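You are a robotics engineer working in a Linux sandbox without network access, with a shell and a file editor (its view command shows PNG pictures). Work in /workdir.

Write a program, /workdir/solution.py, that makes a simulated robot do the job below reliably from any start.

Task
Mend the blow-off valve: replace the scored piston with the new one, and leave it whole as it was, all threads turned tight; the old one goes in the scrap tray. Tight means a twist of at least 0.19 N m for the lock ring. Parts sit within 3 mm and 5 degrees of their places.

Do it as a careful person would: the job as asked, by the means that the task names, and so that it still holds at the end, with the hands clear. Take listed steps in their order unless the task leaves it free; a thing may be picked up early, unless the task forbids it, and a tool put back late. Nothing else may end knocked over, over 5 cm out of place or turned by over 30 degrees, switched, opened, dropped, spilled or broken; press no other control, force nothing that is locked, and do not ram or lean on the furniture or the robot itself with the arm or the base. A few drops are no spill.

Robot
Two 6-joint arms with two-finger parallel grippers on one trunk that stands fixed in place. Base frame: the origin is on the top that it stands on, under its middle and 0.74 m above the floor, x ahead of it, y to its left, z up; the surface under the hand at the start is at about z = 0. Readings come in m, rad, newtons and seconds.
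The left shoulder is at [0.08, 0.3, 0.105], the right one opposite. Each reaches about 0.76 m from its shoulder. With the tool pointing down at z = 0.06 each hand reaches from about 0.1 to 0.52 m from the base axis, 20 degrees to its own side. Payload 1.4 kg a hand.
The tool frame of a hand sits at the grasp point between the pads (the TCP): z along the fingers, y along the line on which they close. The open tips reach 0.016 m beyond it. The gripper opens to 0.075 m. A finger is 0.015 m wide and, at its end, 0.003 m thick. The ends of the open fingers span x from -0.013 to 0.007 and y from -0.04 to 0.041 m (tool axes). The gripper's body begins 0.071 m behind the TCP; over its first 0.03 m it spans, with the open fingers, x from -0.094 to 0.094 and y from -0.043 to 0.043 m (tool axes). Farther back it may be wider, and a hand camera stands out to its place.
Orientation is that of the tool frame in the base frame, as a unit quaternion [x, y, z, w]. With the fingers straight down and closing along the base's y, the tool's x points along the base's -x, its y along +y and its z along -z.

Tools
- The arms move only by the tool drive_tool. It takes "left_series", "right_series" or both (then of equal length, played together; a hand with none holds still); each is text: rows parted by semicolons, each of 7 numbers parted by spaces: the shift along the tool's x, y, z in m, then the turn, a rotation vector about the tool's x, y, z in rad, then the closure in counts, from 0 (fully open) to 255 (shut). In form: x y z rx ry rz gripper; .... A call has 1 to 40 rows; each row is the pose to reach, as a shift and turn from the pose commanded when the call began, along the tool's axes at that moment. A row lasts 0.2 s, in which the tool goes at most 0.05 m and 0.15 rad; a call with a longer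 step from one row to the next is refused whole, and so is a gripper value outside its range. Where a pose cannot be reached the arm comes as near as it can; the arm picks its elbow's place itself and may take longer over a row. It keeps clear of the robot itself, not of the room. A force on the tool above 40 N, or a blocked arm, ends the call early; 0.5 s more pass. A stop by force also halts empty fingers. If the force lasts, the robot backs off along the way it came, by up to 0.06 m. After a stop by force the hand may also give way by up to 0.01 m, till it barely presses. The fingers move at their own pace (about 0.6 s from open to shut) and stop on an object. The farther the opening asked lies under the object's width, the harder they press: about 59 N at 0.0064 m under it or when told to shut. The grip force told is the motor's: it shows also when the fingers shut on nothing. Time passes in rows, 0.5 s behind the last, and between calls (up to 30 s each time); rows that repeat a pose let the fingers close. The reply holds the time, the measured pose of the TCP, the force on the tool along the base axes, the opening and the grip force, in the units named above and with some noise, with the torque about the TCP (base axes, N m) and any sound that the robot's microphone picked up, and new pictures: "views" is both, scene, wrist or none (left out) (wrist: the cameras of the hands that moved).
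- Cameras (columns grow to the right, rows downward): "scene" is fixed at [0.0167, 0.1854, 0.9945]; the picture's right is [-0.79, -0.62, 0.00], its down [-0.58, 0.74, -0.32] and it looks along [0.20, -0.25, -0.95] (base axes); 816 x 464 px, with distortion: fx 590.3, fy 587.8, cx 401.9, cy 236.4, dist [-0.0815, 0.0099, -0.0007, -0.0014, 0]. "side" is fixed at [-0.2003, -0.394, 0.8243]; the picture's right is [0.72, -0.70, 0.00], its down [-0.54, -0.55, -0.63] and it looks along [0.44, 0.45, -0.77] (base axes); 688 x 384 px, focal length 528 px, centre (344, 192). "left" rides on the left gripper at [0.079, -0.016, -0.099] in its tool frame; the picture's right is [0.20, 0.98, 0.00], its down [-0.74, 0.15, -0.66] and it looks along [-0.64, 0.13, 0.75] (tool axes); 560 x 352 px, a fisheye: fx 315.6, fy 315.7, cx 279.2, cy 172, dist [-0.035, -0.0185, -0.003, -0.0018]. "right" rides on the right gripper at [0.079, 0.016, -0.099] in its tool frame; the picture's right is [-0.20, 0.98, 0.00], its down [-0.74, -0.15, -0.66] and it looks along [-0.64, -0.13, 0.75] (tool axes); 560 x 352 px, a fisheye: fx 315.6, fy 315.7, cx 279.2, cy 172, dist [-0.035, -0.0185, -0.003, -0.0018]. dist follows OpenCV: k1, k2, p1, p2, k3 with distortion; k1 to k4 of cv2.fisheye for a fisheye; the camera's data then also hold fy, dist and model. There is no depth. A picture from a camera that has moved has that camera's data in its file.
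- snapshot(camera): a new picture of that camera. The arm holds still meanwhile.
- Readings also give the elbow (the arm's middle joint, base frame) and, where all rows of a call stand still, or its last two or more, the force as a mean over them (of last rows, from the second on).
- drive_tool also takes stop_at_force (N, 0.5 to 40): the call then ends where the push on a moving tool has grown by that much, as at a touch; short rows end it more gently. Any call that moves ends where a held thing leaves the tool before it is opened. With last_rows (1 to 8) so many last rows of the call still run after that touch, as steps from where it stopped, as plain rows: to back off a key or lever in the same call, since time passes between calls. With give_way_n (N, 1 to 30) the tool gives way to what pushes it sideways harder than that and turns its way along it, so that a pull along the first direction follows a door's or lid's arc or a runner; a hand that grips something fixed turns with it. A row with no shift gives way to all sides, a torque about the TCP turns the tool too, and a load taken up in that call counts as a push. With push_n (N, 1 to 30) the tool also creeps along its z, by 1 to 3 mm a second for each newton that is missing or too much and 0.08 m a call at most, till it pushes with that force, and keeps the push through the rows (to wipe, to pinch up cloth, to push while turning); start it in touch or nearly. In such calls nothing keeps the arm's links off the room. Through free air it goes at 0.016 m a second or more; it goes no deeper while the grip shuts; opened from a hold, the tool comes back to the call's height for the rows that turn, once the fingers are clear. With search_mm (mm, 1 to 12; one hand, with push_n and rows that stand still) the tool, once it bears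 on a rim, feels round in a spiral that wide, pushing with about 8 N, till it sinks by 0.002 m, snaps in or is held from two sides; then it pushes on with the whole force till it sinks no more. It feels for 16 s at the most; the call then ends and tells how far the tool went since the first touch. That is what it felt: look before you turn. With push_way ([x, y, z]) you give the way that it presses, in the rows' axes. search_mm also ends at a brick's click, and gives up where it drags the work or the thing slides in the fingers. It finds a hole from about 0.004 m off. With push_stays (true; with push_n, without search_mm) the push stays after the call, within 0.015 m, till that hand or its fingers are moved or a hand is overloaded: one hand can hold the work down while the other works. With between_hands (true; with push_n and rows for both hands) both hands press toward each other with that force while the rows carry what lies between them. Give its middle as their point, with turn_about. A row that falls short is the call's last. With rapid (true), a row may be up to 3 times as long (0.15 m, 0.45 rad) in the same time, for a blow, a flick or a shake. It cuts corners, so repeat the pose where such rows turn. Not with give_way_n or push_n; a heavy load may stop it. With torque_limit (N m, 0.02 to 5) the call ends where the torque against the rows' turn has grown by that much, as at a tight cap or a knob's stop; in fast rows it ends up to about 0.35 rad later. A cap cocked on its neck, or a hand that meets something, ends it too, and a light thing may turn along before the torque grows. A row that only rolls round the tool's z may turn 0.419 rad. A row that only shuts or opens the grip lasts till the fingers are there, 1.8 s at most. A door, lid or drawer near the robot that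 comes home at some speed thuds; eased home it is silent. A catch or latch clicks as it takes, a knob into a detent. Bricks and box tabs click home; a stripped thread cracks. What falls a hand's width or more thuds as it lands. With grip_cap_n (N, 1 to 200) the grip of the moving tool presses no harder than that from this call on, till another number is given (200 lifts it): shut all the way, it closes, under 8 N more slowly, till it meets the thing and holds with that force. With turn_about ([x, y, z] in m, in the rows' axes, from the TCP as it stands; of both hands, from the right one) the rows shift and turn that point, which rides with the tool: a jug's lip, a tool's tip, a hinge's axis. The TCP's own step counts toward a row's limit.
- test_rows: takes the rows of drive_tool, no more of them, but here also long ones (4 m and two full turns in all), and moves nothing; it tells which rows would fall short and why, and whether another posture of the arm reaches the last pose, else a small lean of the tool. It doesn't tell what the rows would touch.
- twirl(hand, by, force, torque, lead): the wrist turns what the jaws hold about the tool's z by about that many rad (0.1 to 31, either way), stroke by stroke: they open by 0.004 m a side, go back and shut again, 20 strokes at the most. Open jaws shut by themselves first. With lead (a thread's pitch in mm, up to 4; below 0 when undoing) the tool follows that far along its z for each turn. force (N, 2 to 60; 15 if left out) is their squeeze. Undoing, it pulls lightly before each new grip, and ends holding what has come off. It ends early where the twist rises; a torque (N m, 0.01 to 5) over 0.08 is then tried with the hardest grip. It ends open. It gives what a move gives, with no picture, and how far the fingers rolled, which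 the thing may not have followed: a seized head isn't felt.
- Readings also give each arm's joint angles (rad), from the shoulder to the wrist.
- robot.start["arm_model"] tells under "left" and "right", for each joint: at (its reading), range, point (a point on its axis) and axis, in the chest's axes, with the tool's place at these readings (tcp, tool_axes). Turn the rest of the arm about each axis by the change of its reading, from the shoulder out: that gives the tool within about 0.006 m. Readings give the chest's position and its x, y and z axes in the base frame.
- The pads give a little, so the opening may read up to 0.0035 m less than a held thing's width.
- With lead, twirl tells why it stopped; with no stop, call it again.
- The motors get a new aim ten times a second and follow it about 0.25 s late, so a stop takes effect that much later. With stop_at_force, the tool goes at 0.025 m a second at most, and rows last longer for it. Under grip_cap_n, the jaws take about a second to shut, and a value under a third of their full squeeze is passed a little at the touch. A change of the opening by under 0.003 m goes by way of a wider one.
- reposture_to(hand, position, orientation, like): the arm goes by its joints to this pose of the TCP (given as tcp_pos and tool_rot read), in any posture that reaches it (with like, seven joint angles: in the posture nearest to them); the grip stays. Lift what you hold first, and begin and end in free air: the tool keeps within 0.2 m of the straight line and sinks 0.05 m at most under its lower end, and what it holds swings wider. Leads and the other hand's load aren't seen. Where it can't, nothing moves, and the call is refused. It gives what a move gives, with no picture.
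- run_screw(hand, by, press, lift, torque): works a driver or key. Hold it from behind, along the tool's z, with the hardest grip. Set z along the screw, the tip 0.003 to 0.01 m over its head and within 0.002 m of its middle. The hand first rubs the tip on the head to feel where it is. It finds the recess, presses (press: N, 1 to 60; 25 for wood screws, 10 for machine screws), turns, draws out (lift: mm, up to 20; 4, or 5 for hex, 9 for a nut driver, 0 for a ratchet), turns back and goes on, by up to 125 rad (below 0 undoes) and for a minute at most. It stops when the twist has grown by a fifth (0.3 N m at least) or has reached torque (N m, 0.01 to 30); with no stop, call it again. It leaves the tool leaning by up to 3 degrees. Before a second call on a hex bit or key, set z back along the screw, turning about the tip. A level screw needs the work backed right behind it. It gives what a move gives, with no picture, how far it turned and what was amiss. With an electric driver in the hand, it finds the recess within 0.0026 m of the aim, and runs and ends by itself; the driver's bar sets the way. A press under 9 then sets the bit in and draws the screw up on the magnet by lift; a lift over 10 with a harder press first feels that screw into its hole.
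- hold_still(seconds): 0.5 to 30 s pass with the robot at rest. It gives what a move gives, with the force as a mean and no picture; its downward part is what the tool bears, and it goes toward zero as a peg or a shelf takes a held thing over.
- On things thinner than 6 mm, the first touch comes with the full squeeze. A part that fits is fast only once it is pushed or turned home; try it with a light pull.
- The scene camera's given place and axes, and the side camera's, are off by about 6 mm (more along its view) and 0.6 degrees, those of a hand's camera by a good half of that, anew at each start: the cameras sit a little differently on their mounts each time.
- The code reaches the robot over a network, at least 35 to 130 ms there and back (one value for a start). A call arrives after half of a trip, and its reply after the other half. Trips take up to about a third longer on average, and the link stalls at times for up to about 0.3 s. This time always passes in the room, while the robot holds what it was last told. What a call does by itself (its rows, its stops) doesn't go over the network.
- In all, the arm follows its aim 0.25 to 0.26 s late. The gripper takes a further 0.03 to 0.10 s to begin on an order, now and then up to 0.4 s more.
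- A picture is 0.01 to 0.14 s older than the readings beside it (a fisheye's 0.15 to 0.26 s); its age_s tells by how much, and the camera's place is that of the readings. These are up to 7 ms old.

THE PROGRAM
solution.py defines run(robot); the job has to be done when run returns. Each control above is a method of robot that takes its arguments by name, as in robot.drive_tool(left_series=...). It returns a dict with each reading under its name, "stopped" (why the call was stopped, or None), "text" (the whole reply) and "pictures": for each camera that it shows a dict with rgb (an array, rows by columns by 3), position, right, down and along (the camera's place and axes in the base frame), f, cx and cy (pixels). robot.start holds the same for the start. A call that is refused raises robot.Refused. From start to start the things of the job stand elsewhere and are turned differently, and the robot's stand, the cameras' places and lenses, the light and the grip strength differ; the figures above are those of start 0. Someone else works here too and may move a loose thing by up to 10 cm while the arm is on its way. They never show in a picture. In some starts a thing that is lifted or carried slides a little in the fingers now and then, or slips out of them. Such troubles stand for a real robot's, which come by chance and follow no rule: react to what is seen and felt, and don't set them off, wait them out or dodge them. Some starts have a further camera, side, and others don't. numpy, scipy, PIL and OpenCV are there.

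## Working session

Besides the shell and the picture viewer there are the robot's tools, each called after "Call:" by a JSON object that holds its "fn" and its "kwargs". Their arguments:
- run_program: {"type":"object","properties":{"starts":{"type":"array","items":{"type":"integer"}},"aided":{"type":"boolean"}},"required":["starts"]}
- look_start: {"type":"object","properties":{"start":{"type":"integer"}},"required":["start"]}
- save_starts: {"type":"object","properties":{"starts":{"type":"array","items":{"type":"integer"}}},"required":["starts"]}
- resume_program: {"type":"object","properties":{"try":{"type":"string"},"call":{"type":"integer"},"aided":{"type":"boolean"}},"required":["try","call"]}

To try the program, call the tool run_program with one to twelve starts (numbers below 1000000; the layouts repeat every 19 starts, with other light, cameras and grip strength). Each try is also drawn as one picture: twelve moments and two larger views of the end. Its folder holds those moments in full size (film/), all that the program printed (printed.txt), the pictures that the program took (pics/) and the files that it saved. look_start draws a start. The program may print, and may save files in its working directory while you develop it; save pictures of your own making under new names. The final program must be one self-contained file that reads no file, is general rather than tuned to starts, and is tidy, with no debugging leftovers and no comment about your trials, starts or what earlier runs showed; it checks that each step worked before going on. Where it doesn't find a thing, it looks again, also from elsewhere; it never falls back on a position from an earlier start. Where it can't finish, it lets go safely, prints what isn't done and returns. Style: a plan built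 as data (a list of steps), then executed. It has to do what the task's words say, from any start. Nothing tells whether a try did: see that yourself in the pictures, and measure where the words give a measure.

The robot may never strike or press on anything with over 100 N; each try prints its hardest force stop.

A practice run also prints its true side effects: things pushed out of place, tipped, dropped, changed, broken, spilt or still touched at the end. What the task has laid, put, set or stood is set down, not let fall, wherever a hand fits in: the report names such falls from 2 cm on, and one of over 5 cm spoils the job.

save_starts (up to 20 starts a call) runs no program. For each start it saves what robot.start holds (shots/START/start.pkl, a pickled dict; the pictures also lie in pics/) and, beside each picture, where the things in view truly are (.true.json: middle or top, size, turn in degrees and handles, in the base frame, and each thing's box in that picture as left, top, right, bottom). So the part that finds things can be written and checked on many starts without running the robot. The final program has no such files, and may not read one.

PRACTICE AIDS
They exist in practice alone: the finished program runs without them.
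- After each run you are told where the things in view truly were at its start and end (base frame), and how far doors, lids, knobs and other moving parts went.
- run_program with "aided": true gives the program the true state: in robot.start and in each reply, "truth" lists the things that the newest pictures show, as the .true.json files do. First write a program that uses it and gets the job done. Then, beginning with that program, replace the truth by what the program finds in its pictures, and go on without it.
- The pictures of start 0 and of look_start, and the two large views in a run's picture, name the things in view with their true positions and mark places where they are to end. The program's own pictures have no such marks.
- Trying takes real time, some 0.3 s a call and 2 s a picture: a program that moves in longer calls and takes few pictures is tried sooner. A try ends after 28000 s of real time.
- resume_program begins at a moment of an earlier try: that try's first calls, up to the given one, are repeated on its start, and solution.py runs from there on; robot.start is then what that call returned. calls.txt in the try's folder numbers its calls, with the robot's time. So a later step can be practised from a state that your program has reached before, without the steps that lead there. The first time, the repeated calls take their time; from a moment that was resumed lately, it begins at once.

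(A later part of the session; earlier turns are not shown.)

```bash
cd /workdir && ls && wc -l src/*.py && cat mk.sh fin.sh
```

```text
D.pkl
a1.py
a2.py
a3.py
a4.py
a5.py
a6.py
a7.py
a8.py
a9.py
bundle.py
cov.py
cov0.pkl
cov0.txt
cov1.pkl
cov1.txt
errm.py
ev.py
exp.py
exp10.py
exp11.py
exp12.py
exp13.py
exp14.py
exp15.py
exp16.py
exp17.py
fin.sh
final_v1.py
final_v2.py
finger.pkl
finger2.pkl
fingerfit.py
fingerfit2.py
geo.py
jl.py
kin.py
lg.py
lib0.py
mc.py
mk.sh
mont.py
mv.py
ov.py
pics
pr1.py
pr2.py
q1.py
q10.pkl
q10.py
q11.py
q12.py
q12_0.txt
q12_1.txt
q13.py
q14.py
q15.py
q16.pkl
q16.py
q17.py
q18.py
q19.py
q2.py
q20.py
q21.py
q3.pkl
q3.py
q4.py
q5.py
q6.py
q7.py
q8.py
q9.py
runs
shots
sm.py
sm2.py
solution.py
src
src_v1
src_v2
src_v3
src_v4
src_v5
src_v6
src_v7
src_v8
start0
sub.py
t1.py
t2.py
t3.py
t4.py
t5.py
t6.py
t7.py
t8.py
t9.py
t_scene.py
tl.py
tl2.py
und.py
v
valvefit.py
vb.py
views.pkl
views2.pkl
vis.py
  198 src/a_geom.py
  179 src/b_shapes.py
   70 src/c_parts.py
  173 src/c_spot.py
  271 src/d_hand.py
   94 src/dev.py
  107 src/e_room.py
  625 src/f_job.py
 1717 total
cat src/[a-z]_*.py src/dev.py ${1:-exp.py} > solution.py
cat src/[a-z]_*.py > solution.py
```

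```bash
cd /workdir && cat src/d_hand.py
```

```text
# ---------------------------------------------------------------- one arm with its hand

OPEN = 0.075
BENT_ELBOW = 0.46
BALL = np.array([np.cos(b) * heading(a) + np.sin(b) * UP for a in np.arange(8) * np.pi / 4 for b in (-1.2, -0.6, 0, 0.6)])
# Outlines of the finger next to the camera and of the other one: x, outward from the pad, z (mm).
FINGERS = np.array([
    [[5.3, 24.8, -51.0], [5.45, 7.66, -10.2], [5.4, 2.7, 17.66], [4.84, 0, 16.74], [-11.45, 0, 11.25], [-31.67, 0, -26.58]],
    [[5.88, 24.41, -51.22], [6.17, 7.1, -10.61], [6.3, 2.2, 16.12], [5.26, 0, 16.4], [-6.63, 0, 15.95], [-33.95, 0, -20.16]],
])


class Chain:
    """Forward and inverse kinematics from the robot's arm model."""

    def __init__(self, model, chest):
        used = norm(model["axis"], axis=1) > 0.5
        self.used = used
        self.rest = np.array(model["at"])[used]
        self.low, self.high = np.array(model["range"])[used].T
        self.low[2] = BENT_ELBOW
        self.points = carry(chest, np.array(model["point"])[used])
        self.axes = np.array(model["axis"])[used] @ chest[:3, :3].T
        self.axes /= norm(self.axes, axis=1, keepdims=True)
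        self.tool = chest @ pose(model["tcp"], Rotation.from_matrix(np.array(model["tool_axes"]).T).as_matrix())

    def forward(self, q):
        """The tool's pose and its Jacobian."""
        T, axes, points = np.eye(4), [], []
        for angle, axis, point in zip(q - self.rest, self.axes, self.points):
            axes.append(T[:3, :3] @ axis)
            points.append(carry(T, point))
            R = turn(angle * axis)
            T = T @ pose(point - R @ point, R)
        T = T @ self.tool
        return T, np.c_[np.cross(axes, T[:3, 3] - np.array(points)), axes].T

    def inverse(self, target):
        """Joint angles for a pose, their limits ignored; None where it is out of reach."""
        q = self.rest.copy()
        offset = target[:2, 3] - self.points[0, :2]
        bearing = np.arctan2(offset[1], offset[0])
        q[0] = bearing * self.axes[0, 2]
        q[5] = wrap(yaw_of(target) - bearing) * self.axes[5, 2]
        for _ in range(40):
            T, J = self.forward(q)
            miss = gap(target, T)
            if norm(miss) < 1e-5:
                return q
            step = np.linalg.solve(J.T @ J + 1e-5 * np.eye(6), J.T @ miss)
            q = q + step * min(1, 0.4 / abs(step).max())
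        return None


class Hand:
    """Moves in true poses. What the motors read is corrected by joint offsets and a shift,
    both learnt from the camera's fixes on the valve, and by what the last fix left over."""

    OFFSET_SPREAD = np.r_[np.array([2, 0.4, 0.4, 3.5, 2.5, 2.5]) * DEG, 0.025, 0.025, 0.015]
    JIGGLE = np.array([1, 1, -1, 1, 1, -1]) * 0.001
    MOST_SAG = np.array([0.003, 0.003, 0.006, 0.01, 0.01, 0.01])
    FIX_SPREAD = np.r_[np.array([0.7, 0.7, 0.7]) * MM, np.array([0.2, 0.2, 0.25]) * DEG]

    def __init__(self, link, name):
        self.link, self.name = link, name
        self.side = 1 if name == "left" else -1
        state = link.state
        chest = pose(state["chest position"], np.array(state["chest axes"]).T)
        self.chain = Chain(state["arm_model"][name], chest)
        self.base = self.chain.points[0] * [1, 1, 0]
        self.mount = inv(self.read()) @ View(state["pictures"][name]).T
        self.closure, self.aim, self.sag = 0, self.read(), np.zeros(6)
        self.offsets, self.leftover = np.zeros(9), np.zeros(6)
        self.information = np.diag(self.OFFSET_SPREAD ** -2)
        self.evidence = np.zeros(9)
        self._learn(self.read(), np.array([0.012, 0.012, 0.006, 1, 1, 1]))

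    # ---- readings

    def reading(self, key):
        return self.link.state[f"{self.name}_{key}"]

    @property
    def width(self):
        return self.reading("width")

    @property
    def empty(self):
        return self.closure < 255 or self.width < 0.003

    @property
    def joints(self):
        return np.array(self.reading("joint angles"))[self.chain.used]

    def read(self):
        return pose(self.reading("tcp_pos"), Rotation.from_quat(self.reading("tool_rot")).as_matrix())

    def _modelled(self):
        q = self.joints
        bend = self.chain.forward(q + self.offsets[:6])[0] @ inv(self.chain.forward(q)[0])
        return shifted(bend @ self.read(), self.offsets[6:])

    @property
    def T(self):
        """Where the tool truly is, as far as is known."""
        return nudge(self._modelled(), self.leftover)

    def _learn(self, true, spread):
        H = np.c_[self.chain.forward(self.joints + self.offsets[:6])[1], np.eye(6)[:, :3]]
        seen = gap(true, self._modelled()) + H @ self.offsets
        self.information += H.T / spread ** 2 @ H
        self.evidence += H.T / spread ** 2 @ seen
        self.offsets = np.linalg.solve(self.information, self.evidence)

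    def fix(self, true, spread=0.0):
        self._learn(true, np.hypot(self.FIX_SPREAD, spread))
        self.leftover = gap(true, self._modelled())

    def joints_for(self, target):
        q = self.chain.inverse(shifted(nudge(target, -self.leftover), -self.offsets[6:]))
        return None if q is None else q - self.offsets[:6]

    def slack(self, q):
        """How far (rad) each joint may still go, both as it reads and as it truly stands."""
        if q is None:
            return np.full(6, -0.1)
        both = np.array([q, q + self.offsets[:6]])
        return np.minimum(both - self.chain.low, self.chain.high - both).min(0) - 0.04

    def radius(self, T):
        return norm(T[:2, 3] - self.base[:2])

    def bearing(self, point):
        return np.arctan2(point[1] - self.base[1], point[0] - self.base[0])

    def hull(self, poses, opening):
        """Points on the outside of the hand at some poses, and of the motor that stands out from its wrist."""
        half = opening / MM / 2
        fingers = [[x, side * y, z] for z, back, thick in ((16, -8, 3), (0, -20, 6), (-20, -35, 12), (-40, -60, 21), (-65, -94, 28))
                   for x in np.linspace(6, back, 4) for y in (half, half + thick) for side in (1, -1)]
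        body = [[x, y, z] for x in (6, -44, -94) for y in (-45, 0, 45) for z in (-71, -100)]
        wrist = [[r * np.cos(a) - 44, r * np.sin(a), z] for r, z in ((35, -140), (70, -200), (70, -240)) for a in np.arange(8) * np.pi / 4]
        camera = [[x, y * self.side, z] for x in (60, 97) for y in (-34, -16, 3) for z in (-85, -120)]
        points = [carry(T, np.array(fingers + body + wrist + camera) * MM) for T in poses]
        for T in poses:
            joint = carry(T, [-0.044, 0, -0.16])
            outward = np.cross(np.cross(heading(self.bearing(joint)), UP), T[:3, 2])
            points.append(joint + 0.07 * outward / norm(outward) + 0.035 * BALL)
        return np.vstack(points)

    # ---- camera

    def _finger(self, which, outline):
        sign = (1 - 2 * which) * -self.side
        outline = np.array(outline) * MM
        return outline * [1, sign, 1] + [0, sign * self.width / 2, 0]

    def find_mount(self):
        """Finds where the camera sits on the hand from the outlines of the open fingers."""
        view = self.link.picture(self.name).placed(self.mount)
        edges = [line(a, b, count, 0.12) for which in (0, 1)
                 for points in [self._finger(which, FINGERS[which])]
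                 for a, b, count in zip(points, points[1:], (14, 8, 2, 4, 20))]
        P, D = np.vstack([e[0] for e in edges]), np.vstack([e[1] for e in edges])
        start = search_edges(view, P, D, 24, zooms=(0.94, 0.97, 1, 1.03, 1.06))
        start = pose(carry(start, P.mean(0)) - P.mean(0))
        T, support, _ = fit_edges(view, lambda T: (carry(T, P), D @ T[:3, :3].T), start, np.eye(4),
                                  [0.004] * 3 + [0.2 * DEG] * 3, blurs=(5, 3, 2, 1.2, 0.7, 0.5))
        if support > 0.6:
            self.mount = inv(T) @ self.mount
        return support > 0.6

    def look(self):
        view = self.link.picture(self.name).placed(self.mount)
        covered = np.zeros(view.hidden.shape, np.uint8)
        for which, finger in enumerate(FINGERS):
            for inner in [*finger[4:], [-58, 0, -70]], [[6, 0, -70]]:
                points = self._finger(which, [[6, 28, -75], [6, 27, -56], *finger[:4], *inner, [6, 0, -85]])
                border = np.vstack([line(a, b, 5, 0)[0] for a, b in zip(points, np.roll(points, -1, 0))])
                cv2.fillPoly(covered, [np.round(view.project(border)).astype(np.int32)], 1)
        covered[int(view.project([0.03, 0, -0.062])[1]):] = 1
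        view.hidden = cv2.dilate(covered, np.ones((7, 7), np.uint8)) > 0
        return view.placed(self.T @ self.mount)

    # ---- motion

    def _series(self, poses):
        rows = [" ".join(f"{x:.5f}" for x in gap(T, np.eye(4))) + f" {self.closure}" for T in poses]
        return {f"{self.name}_series": ";".join(rows)}

    def reaches(self, target):
        """Whether the robot lets the hand go to a pose, a little nearer its base and up, without meeting itself."""
        if min(self.radius(target), self.radius(target @ pose(-0.2 * UP))) > 0.18:
            return True
        bearing = self.bearing(target[:3, 3])
        way = [downward(self.base + 0.22 * heading(a) + 0.12 * UP, a) for a in np.linspace(self.bearing(self.aim[:3, 3]), bearing, 4)]
        way += [shifted(target, out * heading(bearing) + z * UP) for out, z in ((0.07, 0), (-0.008, 0), (-0.008, 0.03))]
        return "fall short" not in self.link.call("test_rows", **self._series([inv(self.aim) @ self._as_read(T) for T in way]))["text"]

    def rows(self, poses, **options):
        """Plays poses given relative to the present command."""
        reply = self.link.call("drive_tool", **self._series(poses), **options)
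        stop = reply["stopped"] or "out of reach" in reply["text"] and f"the {self.name} hand fell short"
        self.aim = self.read() if stop else self.aim @ poses[-1]
        if stop:
            raise Mishap(stop)
        if self.closure == 255 and self.empty:
            raise Mishap("the fingers have shut on nothing")

    def _as_read(self, target):
        """The pose to command for a true one. Where wrist or elbow go no farther, the hand goes
        lower if it is close to the arm's base; else its tips swing outward."""
        outward = np.cross(heading(self.bearing(target[:3, 3])), UP)
        relief = np.r_[0, 0, -0.25, 0, 0, 0] if self.radius(target) < 0.16 else np.r_[0, 0, 0, outward]
        for _ in range(25):
            q = self.joints_for(target)
            lack = -self.slack(q)[2:4].min()
            if lack <= 0:
                return nudge(self.chain.forward(q)[0], self.sag)
            target = nudge(target, min(lack + 0.003, 0.05) * relief)
        raise Mishap(f"the {self.name} hand cannot reach {np.round(target[:3, 3], 2)}")

    def follow(self, targets, step=0.025, jiggle=False):
        """Commands a line through true poses, on from the last command. A jiggle at its end
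        shakes the joints out of their friction, so that they land where they are told."""
        path = [self.aim]
        for target in targets:
            start, way = path[-1], gap(self._as_read(target), path[-1])
            count = int(max(1, np.ceil(norm(way[:3]) / step), np.ceil(norm(way[3:]) / 0.14)))
            path += [nudge(start, way * (i + 1) / count) for i in range(count)]
        end = path[-1]
        if jiggle:
            q = self.chain.inverse(end)
            path += [self.chain.forward(q + swing * self.JIGGLE)[0] for swing in (16, -12, 8, -4)]
        path = path[1:] + [end]
        for first in range(0, len(path), 40):
            self.rows([inv(self.aim) @ T for T in path[first:first + 40]])

    def settle(self, *targets, within=1.5 * MM, **options):
        """Lands on the last target, in free air. What the arm sags under its command is made up for."""
        for _ in range(3):
            self.follow(targets, jiggle=True, **options)
            targets, miss = targets[-1:], gap(targets[-1], self.T)
            self.sag = np.clip(0.2 * self.sag + 0.8 * gap(self.aim, self.read()), -self.MOST_SAG, self.MOST_SAG)
            if norm(miss[:2]) < within and abs(miss[2]) < 1.5 * within:
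                return True
        return False

    def jaws(self, width, **options):
        self.closure = int(np.clip(round(255 * (1 - width / OPEN)), 0, 255))
        self.rows([np.eye(4)], **options)


class Link:
    """The robot, with its newest readings."""

    def __init__(self, robot):
        self.robot, self.state = robot, dict(robot.start)

    def call(self, name, **arguments):
        try:
            reply = getattr(self.robot, name)(**arguments)
        except self.robot.Refused as refusal:
            raise Mishap(str(refusal))
        self.state.update({key: value for key, value in reply.items() if key != "pictures"})
        return reply

    def picture(self, camera):
        return View(self.call("snapshot", camera=camera)["pictures"][camera])
```

```bash
cd /workdir && cat src/e_room.py
```

```text
# ---------------------------------------------------------------- what stands where

class Block:
    """An obstacle: a box whose upright edges are rounded outward by `radius`."""

    def __init__(self, T, half, radius=0.0):
        self.inverse, self.half, self.radius = inv(T), np.array(half), radius

    def distance(self, points):
        q = abs(carry(self.inverse, points)) - self.half
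        across = norm(np.maximum(q[..., :2], 0), axis=-1) + np.minimum(q[..., :2].max(-1), 0) - self.radius
        return np.hypot(np.maximum(across, 0), np.maximum(q[..., 2], 0)) + np.minimum(np.maximum(across, q[..., 2]), 0)


def post(point, radius, height):
    return Block(pose([point[0], point[1], 0]), (0, 0, height), radius)


class Bench:
    """Where things were last seen."""

    LEAFLET_LEAN, LEAFLET_HEIGHT = 27 * DEG, 0.3

    def __init__(self, bases):
        self.bases = bases
        self.valve = self.tray = self.leaflet = None
        self.stack = [OLD_PISTON, SPRING, SEAT, DOME, RING]
        self.loose = {}
        self.strayed = {}       # the parts that had to be sought, with the places that they were missed at

    @property
    def axis(self):
        return self.valve[:3, 3]

    @property
    def shape(self):
        return WHOLE if RING in self.stack else BODY

    @property
    def top(self):
        return max([0.062] + [part.home + part.height for part in self.stack])

    def spot(self, view, part, guess, close=False):
        """Notes where a loose part rests. One that has strayed may have landed any way up."""
        doubt = 0.0 if close else 1.0 if part in self.strayed else 0.72
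        T = find_again(view, part, guess, self.bodies(but=part), doubt)
        if T is None:
            self.strayed.setdefault(part, []).extend([] if close else [part.foot(guess)])
            raise Mishap(f"the {part.name} is not where it should be")
        self.loose[part] = T
        return T

    def aligned(self, view):
        """A fixed camera's picture, shifted so that it shows the valve where that is known to stand."""
        if self.valve is None:
            return view
        T, support, _ = fit_valve(view, self.shape, self.valve, 30, self.bodies())
        return view.placed(shifted(view.T, (self.axis - T[:3, 3]) * (support > 0.55)))

    def seek(self, view, part):
        """Where a picture shows a part on the table, or None. A dark one would merge with the valve's plate."""
        if part.tint == "dark":
            view.hide(carry(self.valve, [[x, y, z] for x in (-0.051, 0.051) for y in (-0.066, 0.066) for z in (0, 0.01)]))
        return find_part(view, part, lambda point: self.may_rest(part, point), self.bodies())

    def on_valve(self, part, lift=0.0):
        return shifted(self.valve, (part.home + lift) * UP)

    def bodies(self, but=None):
        return ([(part.shape, self.on_valve(part)) for part in self.stack if part is not but]
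                + [(part.shape, T) for part, T in self.loose.items() if part is not but])

    def fixtures(self, but=()):
        blocks = [post((0, 0), 0.055, 0.08), post((0, 0), 0.04, 0.6)] + [post(base, 0.045, 0.15) for base in self.bases]
        if self.valve is not None:
            blocks.append(Block(self.valve, (0.05, 0.065, 0.016)))
            if "valve" not in but:
                blocks += [post(self.axis, 0.029, self.top), Block(self.valve, (0.053, 0.017, 0.05))]
        if self.tray is not None and "tray" not in but:
            blocks.append(Block(self.tray, (0.066, 0.051, 0.03)))
        if self.leaflet is not None:
            a, b = self.leaflet
            R = turn(np.arctan2(a[0] - b[0], b[1] - a[1]) * UP) @ turn([0, self.LEAFLET_LEAN, 0])
            face = pose(np.r_[(a + b) / 2, 0], R) @ pose([0.1, 0, 0])
            blocks.append(Block(face, (0.1, norm(a - b) / 2, self.LEAFLET_HEIGHT)))
        return blocks

    def obstacles(self, but=()):
        return (self.fixtures(but) + [Block(pose(base), (0.04, 0.105, 0.012)) for base in self.bases]
                + [Block(T @ pose(part.height / 2 * UP), (0, 0, part.height / 2), part.radius)
                   for part, T in self.loose.items() if part not in but])

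    def may_rest(self, part, point):
        """Whether a part is to be sought at a point: where the hands work, nothing known stands
        and it has not been sought in vain twice already."""
        return (point[0] > -0.02 and min(norm(point - base) for base in self.bases) < 0.56
                and all(block.distance(point) > 0 for block in self.fixtures(["tray"] * (part is OLD_PISTON)))
                and all(norm((point - other.foot(T))[:2]) > 0.022 for other, T in self.loose.items())
                and sum(norm((point - miss)[:2]) < 0.02 for miss in self.strayed.get(part, [])) < 2)

    def in_tray(self, part):
        return part in self.loose and Block(self.tray, (0.055, 0.04, 0.03)).distance(part.foot(self.loose[part])) < 0

    def clearance(self, points, but=()):
        return min(block.distance(points).min() for block in self.obstacles(but))
```

```bash
cd /workdir && sed -n 1,330p src/f_job.py
```

```text
# ---------------------------------------------------------------- the job

CRUISE = 0.155
SWING = 1.4                 # half a stroke on the lock ring
SQUEEZE = 35
INSET = 0.0015              # a part is gripped this far toward the broad side of the fingers
RISING, TIGHT, AT_STOP = 0.22, 0.3, 0.55        # twist as read, with the joints' friction in it (N m)
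BACK, FORTH = -0.72, 0.78   # the hand's utmost leans close to the table
LEANS = (0, -0.15, 0.3, 0.55, FORTH)
FAIR = 0.3

Stance = namedtuple("Stance", "score yaw lean")


def gripping(part, T, yaw, lean=0.0):
    """The hand's pose for gripping a part that rests at T: upright, on its side or upside down."""
    height, inset = [(part.grip, INSET + 0.0085 * np.sin(lean)), (max(0.02, part.girth / 2 + 0.006), 0.015 * np.sin(lean)),
                     (0.02, 0.0085 * np.sin(lean))][quarters(T)]
    return downward(part.foot(T) + height * UP - inset * heading(yaw), yaw, lean)


def straightened(T):
    """The hand come upright. From a forward lean it turns about its body, which draws the tips back."""
    yaw = yaw_of(T)
    return downward(T[:3, 3] - 0.12 * max(np.arcsin(T[:3, 2] @ heading(yaw)), 0) * heading(yaw), yaw)


def overlooking(point, yaw, lean):
    """The hand's pose for a first look at a part that is to be gripped so."""
    return straightened(downward(point - 0.015 * heading(yaw) + 0.11 * UP, yaw, lean))


def opening(width):
    return min(OPEN, width + 0.022)


def grips(hand, T, leans=(0,)):
    """The yaws and leans at which a hand may grip a part that rests at T."""
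    yaws = top_way(T) + np.array([0, np.pi]) if quarters(T) == 1 else hand.bearing(T[:3, 3]) + np.linspace(-1.8, 1.8, 13)
    return [(yaw, lean) for lean in leans for yaw in yaws]


def righting_grips(hand, T):
    """The grips from which a fallen part can be given a quarter turn toward upright."""
    return [(top_way(T), BACK), (top_way(T) + np.pi, FORTH)] if quarters(T) == 1 else grips(hand, T, (BACK, FORTH))


class Job:
    def __init__(self, robot):
        self.link = Link(robot)
        self.hands = [Hand(self.link, name) for name in ("left", "right")]
        self.bench = Bench([hand.base for hand in self.hands])
        self.hand = self.main = self.held = self.hold = self.gripped = None
        self.trained, self.spots = set(), {}

    # ---- getting about

    def travel(self, target, but=()):
        """Up to the cruising height, round the arm's base by the clearest arc, and down to the target."""
        hand = self.hand
        height = max(CRUISE, self.bench.top + 0.012 + self.overhang)

        def polar(T):
            bearing = hand.bearing(T[:3, 3])
            return np.array([hand.radius(T), bearing, wrap(yaw_of(T) - bearing)])

        def arc(limit):
            a, b = polar(straightened(hand.T)), polar(target)
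            corners = [a, np.r_[np.clip(a[0], 0.17, limit), a[1:]], np.r_[np.clip(b[0], 0.17, limit), b[1:]], b]
            steps = [p + (q - p) * t for p, q in zip(corners, corners[1:])
                     for t in np.linspace(0, 1, 1 + int(np.ceil(abs((q - p) / [0.03, 0.1, 0.14]).max())))[1:]]
            return [downward(hand.base + r * heading(bearing) + height * UP, bearing + roll) for r, bearing, roll in [a, *steps]]

        path = max((arc(limit) for limit in (1, 0.32, 0.28, 0.24, 0.2)),
                   key=lambda path: min(self.bench.clearance(hand.hull(path, hand.width), but), 0.02))
        hand.settle(*path, target, within=0.004)

    def rise(self, z):
        self.hand.follow([at_height(self.hand.T, z)], step=0.012)

    def park(self):
        hand = self.hand
        if hand is not None:
            self.travel(downward(hand.base + 0.24 * heading(1.2 * hand.side) + CRUISE * UP, 1.2 * hand.side))
            self.hand = None

    def switch(self, hand):
        if hand is not self.hand:
            self.park()
            self.hand = hand

    def use(self, hand):
        self.switch(hand)
        if hand.name not in self.trained:
            self.train()

    def stance(self, hand, point, width, choices, poses, but, lift=0.03):
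        """The best choice of yaw and lean for work over a point; `poses` gives the hand's lowest poses
        for a choice. Its score is 1 at most; below 0 it cannot be done."""
        bearing, best = hand.bearing(point), Stance(-99.0, 0.0, 0.0)
        least = min(abs(lean) for _, lean in choices)
        for cost, yaw, lean in sorted((0.1 * abs(wrap(yaw - bearing)) + 0.4 * np.sqrt(abs(lean) - least), yaw, lean)
                                      for yaw, lean in choices):
            if best.score < 1 - cost:
                low, high = poses(yaw, lean), overlooking(point, yaw, lean)
                room = self.bench.clearance(hand.hull([*low, *(shifted(T, lift * UP) for T in low), high], opening(width)), but)
                slack = min(hand.slack(hand.joints_for(T)).min() for T in low)
                ease = min(1, room / 0.02, slack / 0.1)
                score = ease - cost * abs(ease)
                if score > best.score:
                    allowed = score < -1 or all(map(hand.reaches, [*low, high] if lean > 0.1 else low))
                    best = max(best, Stance(score if allowed else -1.0, yaw, lean))
        return best

    def stance_at(self, hand, part, T, choices=None, but=(), lift=0.03):
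        """The best way for a hand to grip a part that rests at T."""
        return self.stance(hand, part.foot(T), part.span(T), choices or grips(hand, T),
                           lambda yaw, lean: [gripping(part, T, yaw, lean)], [part, *but], lift)

    def stance_at_valve(self, hand, part):
        return self.stance_at(hand, part, self.bench.on_valve(part), but=["valve"], lift=part.gates[0] - part.home)

    def stance_down(self, point, but=()):
        """The best way to set the held part down. If it is to lie, it must lie well for being stood up."""
        hand, part, tilt = self.hand, self.held, self.tilt

        def poses(yaw, _):
            T, lean = part.resting(point, yaw, tilt), BACK if tilt > 0 else FORTH
            return [T @ inv(self.hold)] + [gripping(part, T, yaw, lean), overlooking(point, yaw, lean)] * (quarters(T) == 1)

        return self.stance(hand, point, hand.width, grips(hand, pose(point), [self.lean - tilt]), poses, but)

    def best_hand(self, part, point, but=()):
        """The hand that does best both at the valve and at a point, and how well."""
        scores = [min(self.stance_at_valve(hand, part).score, self.stance_at(hand, part, pose(point), but=but).score) for hand in self.hands]
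        return max(zip(self.hands, scores), key=lambda pair: pair[1] + 0.2 * (pair[0] is self.hand))

    def free_spot(self, hands):
        """The place nearest the valve where the held part can be set down and these hands can get at it.
        A part that has to be set down again gets another place."""
        bench, part = self.bench, self.held
        grid = np.array([[x, y, 0] for x in np.arange(0.08, 0.45, 0.015) for y in np.arange(-0.55, 0.55, 0.015)])
        room = np.min([block.distance(grid) for block in bench.obstacles()], 0) - part.radius
        cost = norm(grid - bench.axis, axis=1) + 6 * np.maximum(0.065 - room, 0)
        for hand in hands:
            cost += 4 * np.maximum(abs(norm(grid - hand.base, axis=1) - 0.265) - 0.075, 0)
        for spot in self.spots.setdefault(part, []):
            cost += 0.12 * (norm(grid - spot, axis=1) < 0.04)
        order = [i for i in np.argsort(cost) if room[i] > 0.02][:40]
        for least in 0.85, 0.5, 0.1:
            for i in order:
                if all(self.stance_at(h, part, pose(grid[i])).score > least for h in hands) and self.stance_down(grid[i]).score > least - 0.15:
                    self.spots[part].append(grid[i])
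                    return grid[i]
        raise Trouble(f"there is no room for the {part.name}")

    # ---- seeing

    def views(self):
        """Pictures of the bench: from the fixed cameras, then from the hands all round their reach."""
        self.park()
        for camera in "scene", "side", "scene":
            if camera in self.link.state["pictures"]:
                yield self.bench.aligned(self.link.picture(camera))
        for hand in self.hands:
            self.switch(hand)
            for bearing, roll in (0.6, 0), (0, 0), (-0.6, 0), (-1.2, 0), (-1.0, -0.9), (-0.2, -1.5), (-0.8, 1.5):
                self.travel(downward(hand.base + 0.2 * heading(bearing * hand.side) + CRUISE * UP, (bearing + roll) * hand.side))
                yield hand.look()

    def search(self, name, find, skip=0):
        for view in islice(self.views(), skip, None):
            found = find(view)
            if found is not None:
                return found
        raise Trouble(f"the {name} is nowhere to be seen")

    def locate(self, part):
        """Finds a part that is not in the fingers: in its place on the valve, or on the table."""
        bench = self.bench
        bench.loose.pop(part, None)
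        bench.strayed.setdefault(part, [])
        if part in bench.stack or self.hand is not None and norm(self.hand.T[:2, 3] - bench.axis[:2]) < 0.06:
            self.use(self.main)
            self.travel(downward(bench.axis + CRUISE * UP, self.stance_at_valve(self.hand, part).yaw), ["valve"])
            view = self.look()
            bench.stack = [other for other in bench.stack if other is not part]
            if self.lift_of(part, view) is not None:
                bench.stack.append(part)
                return
        bench.loose[part] = self.search(part.name, lambda view: bench.seek(view, part), skip=len(bench.strayed[part][2:]))

    def train(self):
        """Learns where a hand truly is by looking at the valve from several sides."""
        hand, point = self.hand, self.bench.axis
        bearing, mounted, fixes = hand.bearing(point), False, 0
        hand.jaws(OPEN)
        for back, roll, z in (0.08, 0, 0.155), (0.075, 0.9, 0.14), (0.075, -0.9, 0.14), (0.05, 0, 0.155):
            target = downward(point - back * heading(bearing + roll) + z * UP, bearing + roll)
            if fixes and self.bench.clearance(hand.hull([target], OPEN)) < 0.015:
                continue
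            self.travel(target)
            mounted = mounted or hand.find_mount()
            fixes += self.look(wide=not fixes, must=False) is not None
        if not fixes:
            raise Mishap(f"the {hand.name} hand's camera does not find the valve")
        self.trained.add(hand.name)

    def look(self, wide=False, must=True):
        """A hand's picture at the valve; it corrects the hand's pose and that of what it holds."""
        hand, bench = self.hand, self.bench
        for wide in wide, True:
            view = hand.look()
            others = bench.bodies()
            if self.held:
                self.check_hold(view)
                others.append((self.held.shape, hand.T @ self.hold))
            if wide:
                T, support = find_nearby(view, bench.shape, bench.valve, others, () if hand.name in self.trained else (0.04, 0.08))
            else:
                T, support, _ = fit_shape(view, BODY, bench.valve, [0.003] * 3 + [0.01] * 3, others, reach=10)
            if support > 0.5:
                hand.fix(bench.valve @ inv(T) @ hand.T)
                return view.placed(hand.T @ hand.mount)
        if must:
            raise Mishap("the valve is not where it should be")
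        return None

    def check_hold(self, view):
        """The first picture of a grip tells how far ahead the part sits, later ones whether it has slid."""
        view = view.placed(self.hand.mount)
        others = [(shape, inv(self.hand.T) @ T) for shape, T in [(BODY, self.bench.valve), *self.bench.bodies()]]
        if self.gripped is None:
            T, support, _ = fit_shape(view, self.held.shape, self.hold, [0.003, 0.001, 0.001, 0.01, 0.02, 1e-3], others)
            self.gripped = self.hold = T if support > 0.65 else self.hold
            return
        T, support = find_hold(view, self.held, self.gripped, others)
        if support > 0.5 and norm(gap(T, self.gripped)[:3]) > 0.004:
            self.gripped = self.hold = T
        elif support > 0.65:
            self.hold = T

    @property
    def lean(self):
        """How far the fingers lean against what they hold."""
        return np.arctan2(-self.hold[0, 2], -self.hold[2, 2])

    @property
    def tilt(self):
        """The tilt at which the held part is set down: as nearly upright as the hand can lean."""
        left = np.sign(self.lean) * ((abs(self.lean) + 0.5) // (np.pi / 2)) * np.pi / 2
        return self.lean - np.clip(self.lean - left, BACK, FORTH)

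    @property
    def overhang(self):
        """How far the held part reaches below the upright hand's grasp point."""
        return self.hold[2, 3] + self.held.depth(self.lean) if self.held else 0.0

    @property
    def slid(self):
        return self.hold[2, 3] - self.held.grip > 0.005 or abs(self.lean) > 5 * DEG

    def lift_of(self, part, view):
        """How far above its place on the valve a part is seen to sit; None if it does not sit there."""
        bench = self.bench
        others = [(BODY, bench.valve), *bench.bodies(but=part)]
        T, support, _ = max((fit_shape(view, part.shape, bench.on_valve(part, lift), [0.001, 0.001, 0.003, 0.03, 0.03, 1e-3], others)
                             for lift in (0, 0.004)), key=lambda fit: fit[1])
        miss = gap(T, bench.on_valve(part))
        if support > 0.5 and norm(miss[:2]) < 0.003 and tilt_of(T) < 4 * DEG and -0.004 < miss[2] < part.rest + 0.003:
            return miss[2]
        return None

    def check_tray(self, view):
        """The scored piston, held or not, must be over the middle of the tray."""
        hand, bench = self.hand, self.bench
        T = hand.T @ self.hold if self.held else bench.loose[OLD_PISTON]
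        tray, support, _ = fit_shape(view, TRAY, bench.tray, [0.01, 0.01, 0.003, 0.01, 0.01, 0.05], [(PISTON, T)], reach=30)
        if support < 0.55 or norm(tray[:2, 3] - OLD_PISTON.foot(T)[:2]) > 0.025:
            bench.tray = at_height(tray, 0) if support > 0.55 else self.search("scrap tray", find_tray)
            self.switch(hand)
            raise Mishap("the scrap tray is not where it should be")

    def line_up(self, target, within):
        """Brings the hand to a pose at the valve, by sight. `target` gives the pose after each look."""
        for _ in range(3):
            self.hand.settle(target(), within=1.5 * within, step=0.012)
            self.look()
            miss = gap(target(), self.hand.T)
            if norm(miss[:2]) < within and abs(miss[2]) < 2 * within:
                break

    # ---- gripping and letting go

    def grip(self, part, T):
        """Shuts the fingers on a part that rests at T."""
        hand = self.hand
        hand.jaws(0, grip_cap_n=SQUEEZE)
        if not -0.004 < hand.width - part.span(T) < 0.002:
            raise Mishap(f"the fingers did not close on the {part.name}")
        self.held, self.hold, self.gripped = part, inv(hand.T) @ T, None
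        self.hold = pose(self.hold[:3, 3] * [1, 0, 1], turn([0, self.lean, 0]) @ UPRIGHT)

    def release(self):
        self.held = None
        self.hand.jaws(opening(self.hand.width))

    def placing(self, point, yaw, tilt=0.0):
        """The hand's pose that puts the held part on a point."""
        return self.held.resting(point, yaw, tilt) @ inv(self.hold)

    def touch_down(self, target):
        """Lowers the hand to the target, or as far as it takes for what it holds to bear on something.
        The soft arm presses by a few newtons only. Returns how far above the target the hand has stopped."""
        hand, floor = self.hand, target[2, 3] - 0.005
        for _ in range(14):
            z = hand.T[2, 3]
            goal = max(z - 0.011, min(floor, z - 0.005))
            hand.follow([at_height(target, goal)], step=0.004, jiggle=True)
            if hand.T[2, 3] > goal + 0.003 and z - hand.T[2, 3] < (0.001 if hand.T[2, 3] > target[2, 3] + 0.002 else 1):
                break
        return hand.T[2, 3] - target[2, 3]

    def ease(self, target):
        """Takes the push off, so that the hand stays where it is when it lets go."""
        self.hand.follow([at_height(target, self.hand.T[2, 3] - 0.002)])

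    # ---- at the table

    def pick_up(self, part, hand, choices):
```

```bash
cd /workdir && sed -n 330,625p src/f_job.py
```

```text
    def pick_up(self, part, hand, choices):
        """Tells whether it did: it leaves a part that turns out to rest otherwise than was thought."""
        self.use(hand)
        bench = self.bench
        planned = T = bench.loose[part]
        stance = self.stance_at(hand, part, T, choices)
        self.travel(overlooking(part.foot(T), stance.yaw, stance.lean))
        hand.jaws(opening(part.span(T)))
        for look in range(6):
            T = bench.spot(hand.look(), part, T, close=look > 0)
            if T[:3, 2] @ planned[:3, 2] < 0.96:
                return False
            target = gripping(part, T, stance.yaw + wrap(top_way(T) - top_way(planned)) * (quarters(T) == 1), stance.lean)
            miss, hover = gap(target, hand.T), part.top(T) + 0.025
            if norm(miss[:3]) < 0.002:
                break
            if norm(miss[:2]) > 0.005:
                self.rise(max(hand.T[2, 3], hover))
                target = at_height(target, hover)
            hand.settle(target, step=0.012)
        self.grip(part, part.settled(T))
        del bench.loose[part]
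        self.check_hold(hand.look())
        self.rise(hand.T[2, 3] + 0.025)
        return True

    def set_down(self, point, in_tray=False):
        hand, part, bench = self.hand, self.held, self.bench
        but = ["tray"] * in_tray
        _, yaw, lean = self.stance_down(point, but)

        def above(z):
            return self.placing(point + z * UP, yaw, self.tilt)

        self.travel(above(0.04), but)
        view = hand.look()
        self.check_hold(view)
        if in_tray:
            self.check_tray(view)
        hand.follow([above(0.006)], step=0.008)
        if self.touch_down(above(0)) > 0.008:
            self.check_hold(hand.look())
            if self.touch_down(above(0)) > 0.008:
                raise Mishap(f"something is in the way of the {part.name}")
        self.ease(above(0))
        T = bench.loose[part] = part.settled(hand.T @ self.hold)
        self.release()
        hand.follow([at_height(hand.T, part.top(T) + 0.03), overlooking(point, yaw, lean)], step=0.012)
        view = hand.look()
        bench.spot(view, part, T)
        if in_tray:
            self.check_tray(view)

    # ---- at the valve

    def take_off(self, part, hand):
        self.use(hand)
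        bench = self.bench
        yaw = hand.bearing(bench.axis) - SWING if part is RING else self.stance_at_valve(hand, part).yaw
        self.travel(gripping(part, pose(bench.axis + (part.gates[0] + 0.005) * UP), yaw), ["valve"])
        hand.jaws(opening(part.width))
        view = self.look()
        if part is RING:
            self.unscrew(part, self.ring_lift(view))
        else:
            self.line_up(lambda: gripping(part, bench.on_valve(part), yaw), 0.0012)
            self.grip(part, bench.on_valve(part))
        bench.stack.remove(part)
        self.look()
        yaw = yaw_of(hand.T)
        hand.follow([self.placing(bench.axis + (part.gates[0] + 0.008) * UP, yaw)], step=0.005)
        self.look()
        if self.slid:
            self.lower_in(part, yaw)
            raise Mishap(f"the {part.name} slid in the fingers")

    def lower_in(self, part, yaw):
        """Lowers the held part into its place, feeling round for it if need be, and lets go."""
        hand, bench = self.hand, self.bench
        for z in part.gates:
            if z < (hand.T @ self.hold)[2, 3] + 0.004:
                self.line_up(lambda: self.placing(bench.axis + z * UP, yaw), 0.0008)
        for radius in 0, 0.002, 0.004:
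            seated = self.placing(bench.axis + (part.home + part.rest) * UP, yaw)
            if radius:
                hand.follow([shifted(at_height(seated, hand.T[2, 3] - 0.005), radius * heading(a)) for a in np.arange(17) * np.pi / 8])
            self.touch_down(seated)
            self.look()
            if (hand.T @ self.hold)[2, 3] < part.home + part.rest + 0.0022:
                break
        else:
            raise Mishap(f"the {part.name} does not go into its place")
        self.ease(seated)
        self.release()
        bench.stack.append(part)
        self.rise(part.home + part.height + 0.03)
        if self.lift_of(part, self.look()) is None:
            raise Mishap(f"the {part.name} does not sit in its place")

    def ring_lift(self, view):
        return np.clip(self.lift_of(RING, view) or 0, 0, RING.rest)

    def on_ring(self, roll, lift):
        return gripping(RING, self.bench.on_valve(RING, lift), self.hand.bearing(self.bench.axis) + roll)

    def regrip_ring(self, roll, lift):
        """Swings the open hand round to a roll and grips the ring."""
        now = wrap(yaw_of(self.hand.T) - self.hand.bearing(self.bench.axis))
        if abs(now - roll) > 0.5:
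            self.hand.follow([self.on_ring(r, lift + 0.002) for r in np.linspace(now, roll, 22)])
        self.line_up(lambda: self.on_ring(roll, lift), 0.0012)
        self.grip(RING, self.bench.on_valve(RING, lift))

    def unscrew(self, ring, lift):
        """Turns the ring stroke by stroke, till it comes along with a light pull."""
        hand, gain = self.hand, PITCH * SWING / np.pi
        for _ in range(16):
            self.regrip_ring(-SWING, lift)
            hand.follow([self.on_ring(SWING * (2 * t - 1), lift + gain * t) for t in np.linspace(0, 1, 22)[1:]])
            lift = min(lift + gain, ring.rest)
            low = hand.T[2, 3]
            hand.follow([self.on_ring(SWING, lift + 0.016)], step=0.004)
            if hand.T[2, 3] - low > 0.005:
                return
            hand.follow([self.on_ring(SWING, lift)], step=0.008)
            self.release()
        raise Trouble("the lock ring does not come off")

    def tighten(self, ring, lift):
        """Turns the ring down in short steps, and shorter ones once the twist rises, till it is at its stop.
        Returns the last twist."""
        hand, twists = self.hand, [0.0]
        for _ in range(16):
            self.regrip_ring(SWING, lift)
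            roll, floor = SWING, hand.T[2, 3] - ring.home - ring.grip - 0.003
            while roll > 0.01 - SWING:
                steps = np.array([0.07] if max(twists[-2:]) > RISING else [0.14, 0.28])
                hand.follow([self.on_ring(r, floor) for r in roll - steps])
                roll -= steps[-1]
                twists.append(hand.reading("ft_torque")[2])
                if twists[-1] > AT_STOP and twists[-2] > RISING or min(twists[-8:]) > TIGHT:
                    self.release()
                    return twists[-1]
            lift = max(0, lift - PITCH * SWING / np.pi)
            self.release()
        raise Mishap("the lock ring does not come tight")

    # ---- the steps of the plan

    def survey(self, new_part):
        """Takes both arms out of the way and finds the valve, the tray, the leaflet and the new part."""
        bench = self.bench
        for hand in self.hands:
            self.hand, T = hand, hand.T
            hand.follow([shifted(T, (0.22 - hand.radius(T)) * heading(hand.bearing(T[:3, 3])) + 0.02 * UP)])
            self.park()
        bench.valve = self.search("valve", find_valve)
        bench.leaflet = next(filter(None, map(find_leaflet, islice(self.views(), 2))), None)
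        bench.tray = self.search("scrap tray", find_tray)
        self.main = min(self.hands, key=lambda hand: norm(hand.base - bench.axis))
        self.locate(new_part)

    def lay_aside(self, part):
        if part in self.bench.stack:
            self.take_off(part, self.main)
        elif part in self.bench.strayed:
            self.fetch(part, self.main)
        if self.held:
            self.set_down(self.free_spot([self.main]))

    def scrap(self, part):
        if self.bench.in_tray(part):
            return
        point = self.bench.tray[:3, 3] + TRAY_FLOOR * UP
        hand, score = self.best_hand(part, point, ["tray"])
        if part in self.bench.stack and score > FAIR:
            self.take_off(part, hand)
        else:
            if part in self.bench.stack:
                self.lay_aside(part)
            self.fetch(part, max(self.hands, key=lambda hand: self.stance_at(hand, part, pose(point), but=["tray"]).score))
        self.set_down(point, in_tray=True)

    def fetch(self, part, hand):
        """Picks a part up with this hand, fingers upright. If it has fallen over or stands badly
        for that, it is first turned or moved, by whichever hand gets at it best."""

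        def best(options):
            return max(((self.stance_at(h, part, T, choices).score, h, choices) for h, choices in options), key=lambda option: option[0])

        for patience in range(8, 0, -1):
            T = self.bench.loose[part]
            score, mover, choices = best([(h, righting_grips(h, T)) for h in self.hands] if quarters(T) else [(hand, grips(hand, T))])
            if score < FAIR and patience > 3:
                other = best([(h, grips(h, T, LEANS)) for h in self.hands])
                if other[0] > 1.5 * score:
                    score, mover, choices = other
            if self.pick_up(part, mover, choices):
                if mover is hand and abs(self.lean) < 0.1:
                    return
                self.set_down(self.free_spot({mover, hand}))
        raise Mishap(f"the {part.name} will not stand where it can be picked up")

    def put_on(self, part):
        bench = self.bench
        if part not in bench.stack:
            hand, score = self.best_hand(part, part.foot(bench.loose[part]))
            self.fetch(part, hand if score > FAIR else self.main)
            yaw = self.stance_at_valve(self.hand, part).yaw
            self.travel(self.placing(bench.axis + (part.gates[0] + 0.012) * UP, yaw), ["valve"])
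            self.look()
            if self.slid:
                raise Mishap(f"the {part.name} slid in the fingers")
            self.lower_in(part, yaw)

    def screw_on(self, ring):
        self.put_on(ring)
        self.use(self.main)
        self.travel(self.on_ring(SWING, 0.075), ["valve"])
        self.hand.jaws(OPEN)
        twist = self.tighten(ring, self.ring_lift(self.look()))
        self.rise(CRUISE)
        lift = self.lift_of(ring, self.look())
        if lift is None or lift > 0.002:
            self.lay_aside(ring)
            raise Mishap("the lock ring was not home")
        print(f"The lock ring is home, at a twist of {twist:.2f} N m as read.")

    def withdraw(self, _):
        self.park()

    # ---- after a mishap

    def free_hand(self):
        """Stands what the hand carries on a free spot, or else just opens it. Tells if it stood something."""
        hand = self.hand
        if self.held and self.held not in self.bench.stack and not hand.empty:
            self.rise(max(hand.T[2, 3], self.bench.top + 0.012 + self.overhang))
            self.set_down(self.free_spot([hand]))
            return True
        if hand is not None and hand.closure == 255:
            self.held = None
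            hand.jaws(max(hand.width + 0.015, 0.035))
        return False

    def recover(self, part):
        """Gets the part standing or finds it. If it fell, it may have knocked the tray."""
        if self.main is not None and not self.free_hand():
            self.locate(part)
            tray = find_tray(next(self.views())) if part in self.bench.loose else None
            if tray is not None:
                self.bench.tray = tray


PLAN = [
    ("survey", NEW_PISTON),
    ("lay_aside", RING),
    ("lay_aside", DOME),
    ("lay_aside", SEAT),
    ("lay_aside", SPRING),
    ("scrap", OLD_PISTON),
    ("put_on", NEW_PISTON),
    ("put_on", SPRING),
    ("put_on", SEAT),
    ("put_on", DOME),
    ("screw_on", RING),
    ("withdraw", RING),
]
ATTEMPTS = 8


def carry_out(job, action, part):
    for attempt in range(ATTEMPTS):
        try:
            if attempt:
                job.recover(part)
            return getattr(job, action)(part)
        except Mishap as mishap:
            print(f"{action} ({part.name}): {mishap}")
    raise Trouble(f"{ATTEMPTS} attempts failed")


def run(robot):
    job = Job(robot)
    for index, step in enumerate(PLAN):
        try:
            carry_out(job, *step)
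        except Exception as trouble:
            print(f"Giving up: {trouble}. Not done:", ", ".join(f"{action} ({part.name})" for action, part in PLAN[index:]))
            for tidy in job.free_hand, job.free_hand, job.park:
                try:
                    tidy()
                except Exception as trouble:
                    print(f"While letting go: {trouble}")
            return
    print("The valve is whole again with the new piston; the scored one is in the scrap tray.")
```

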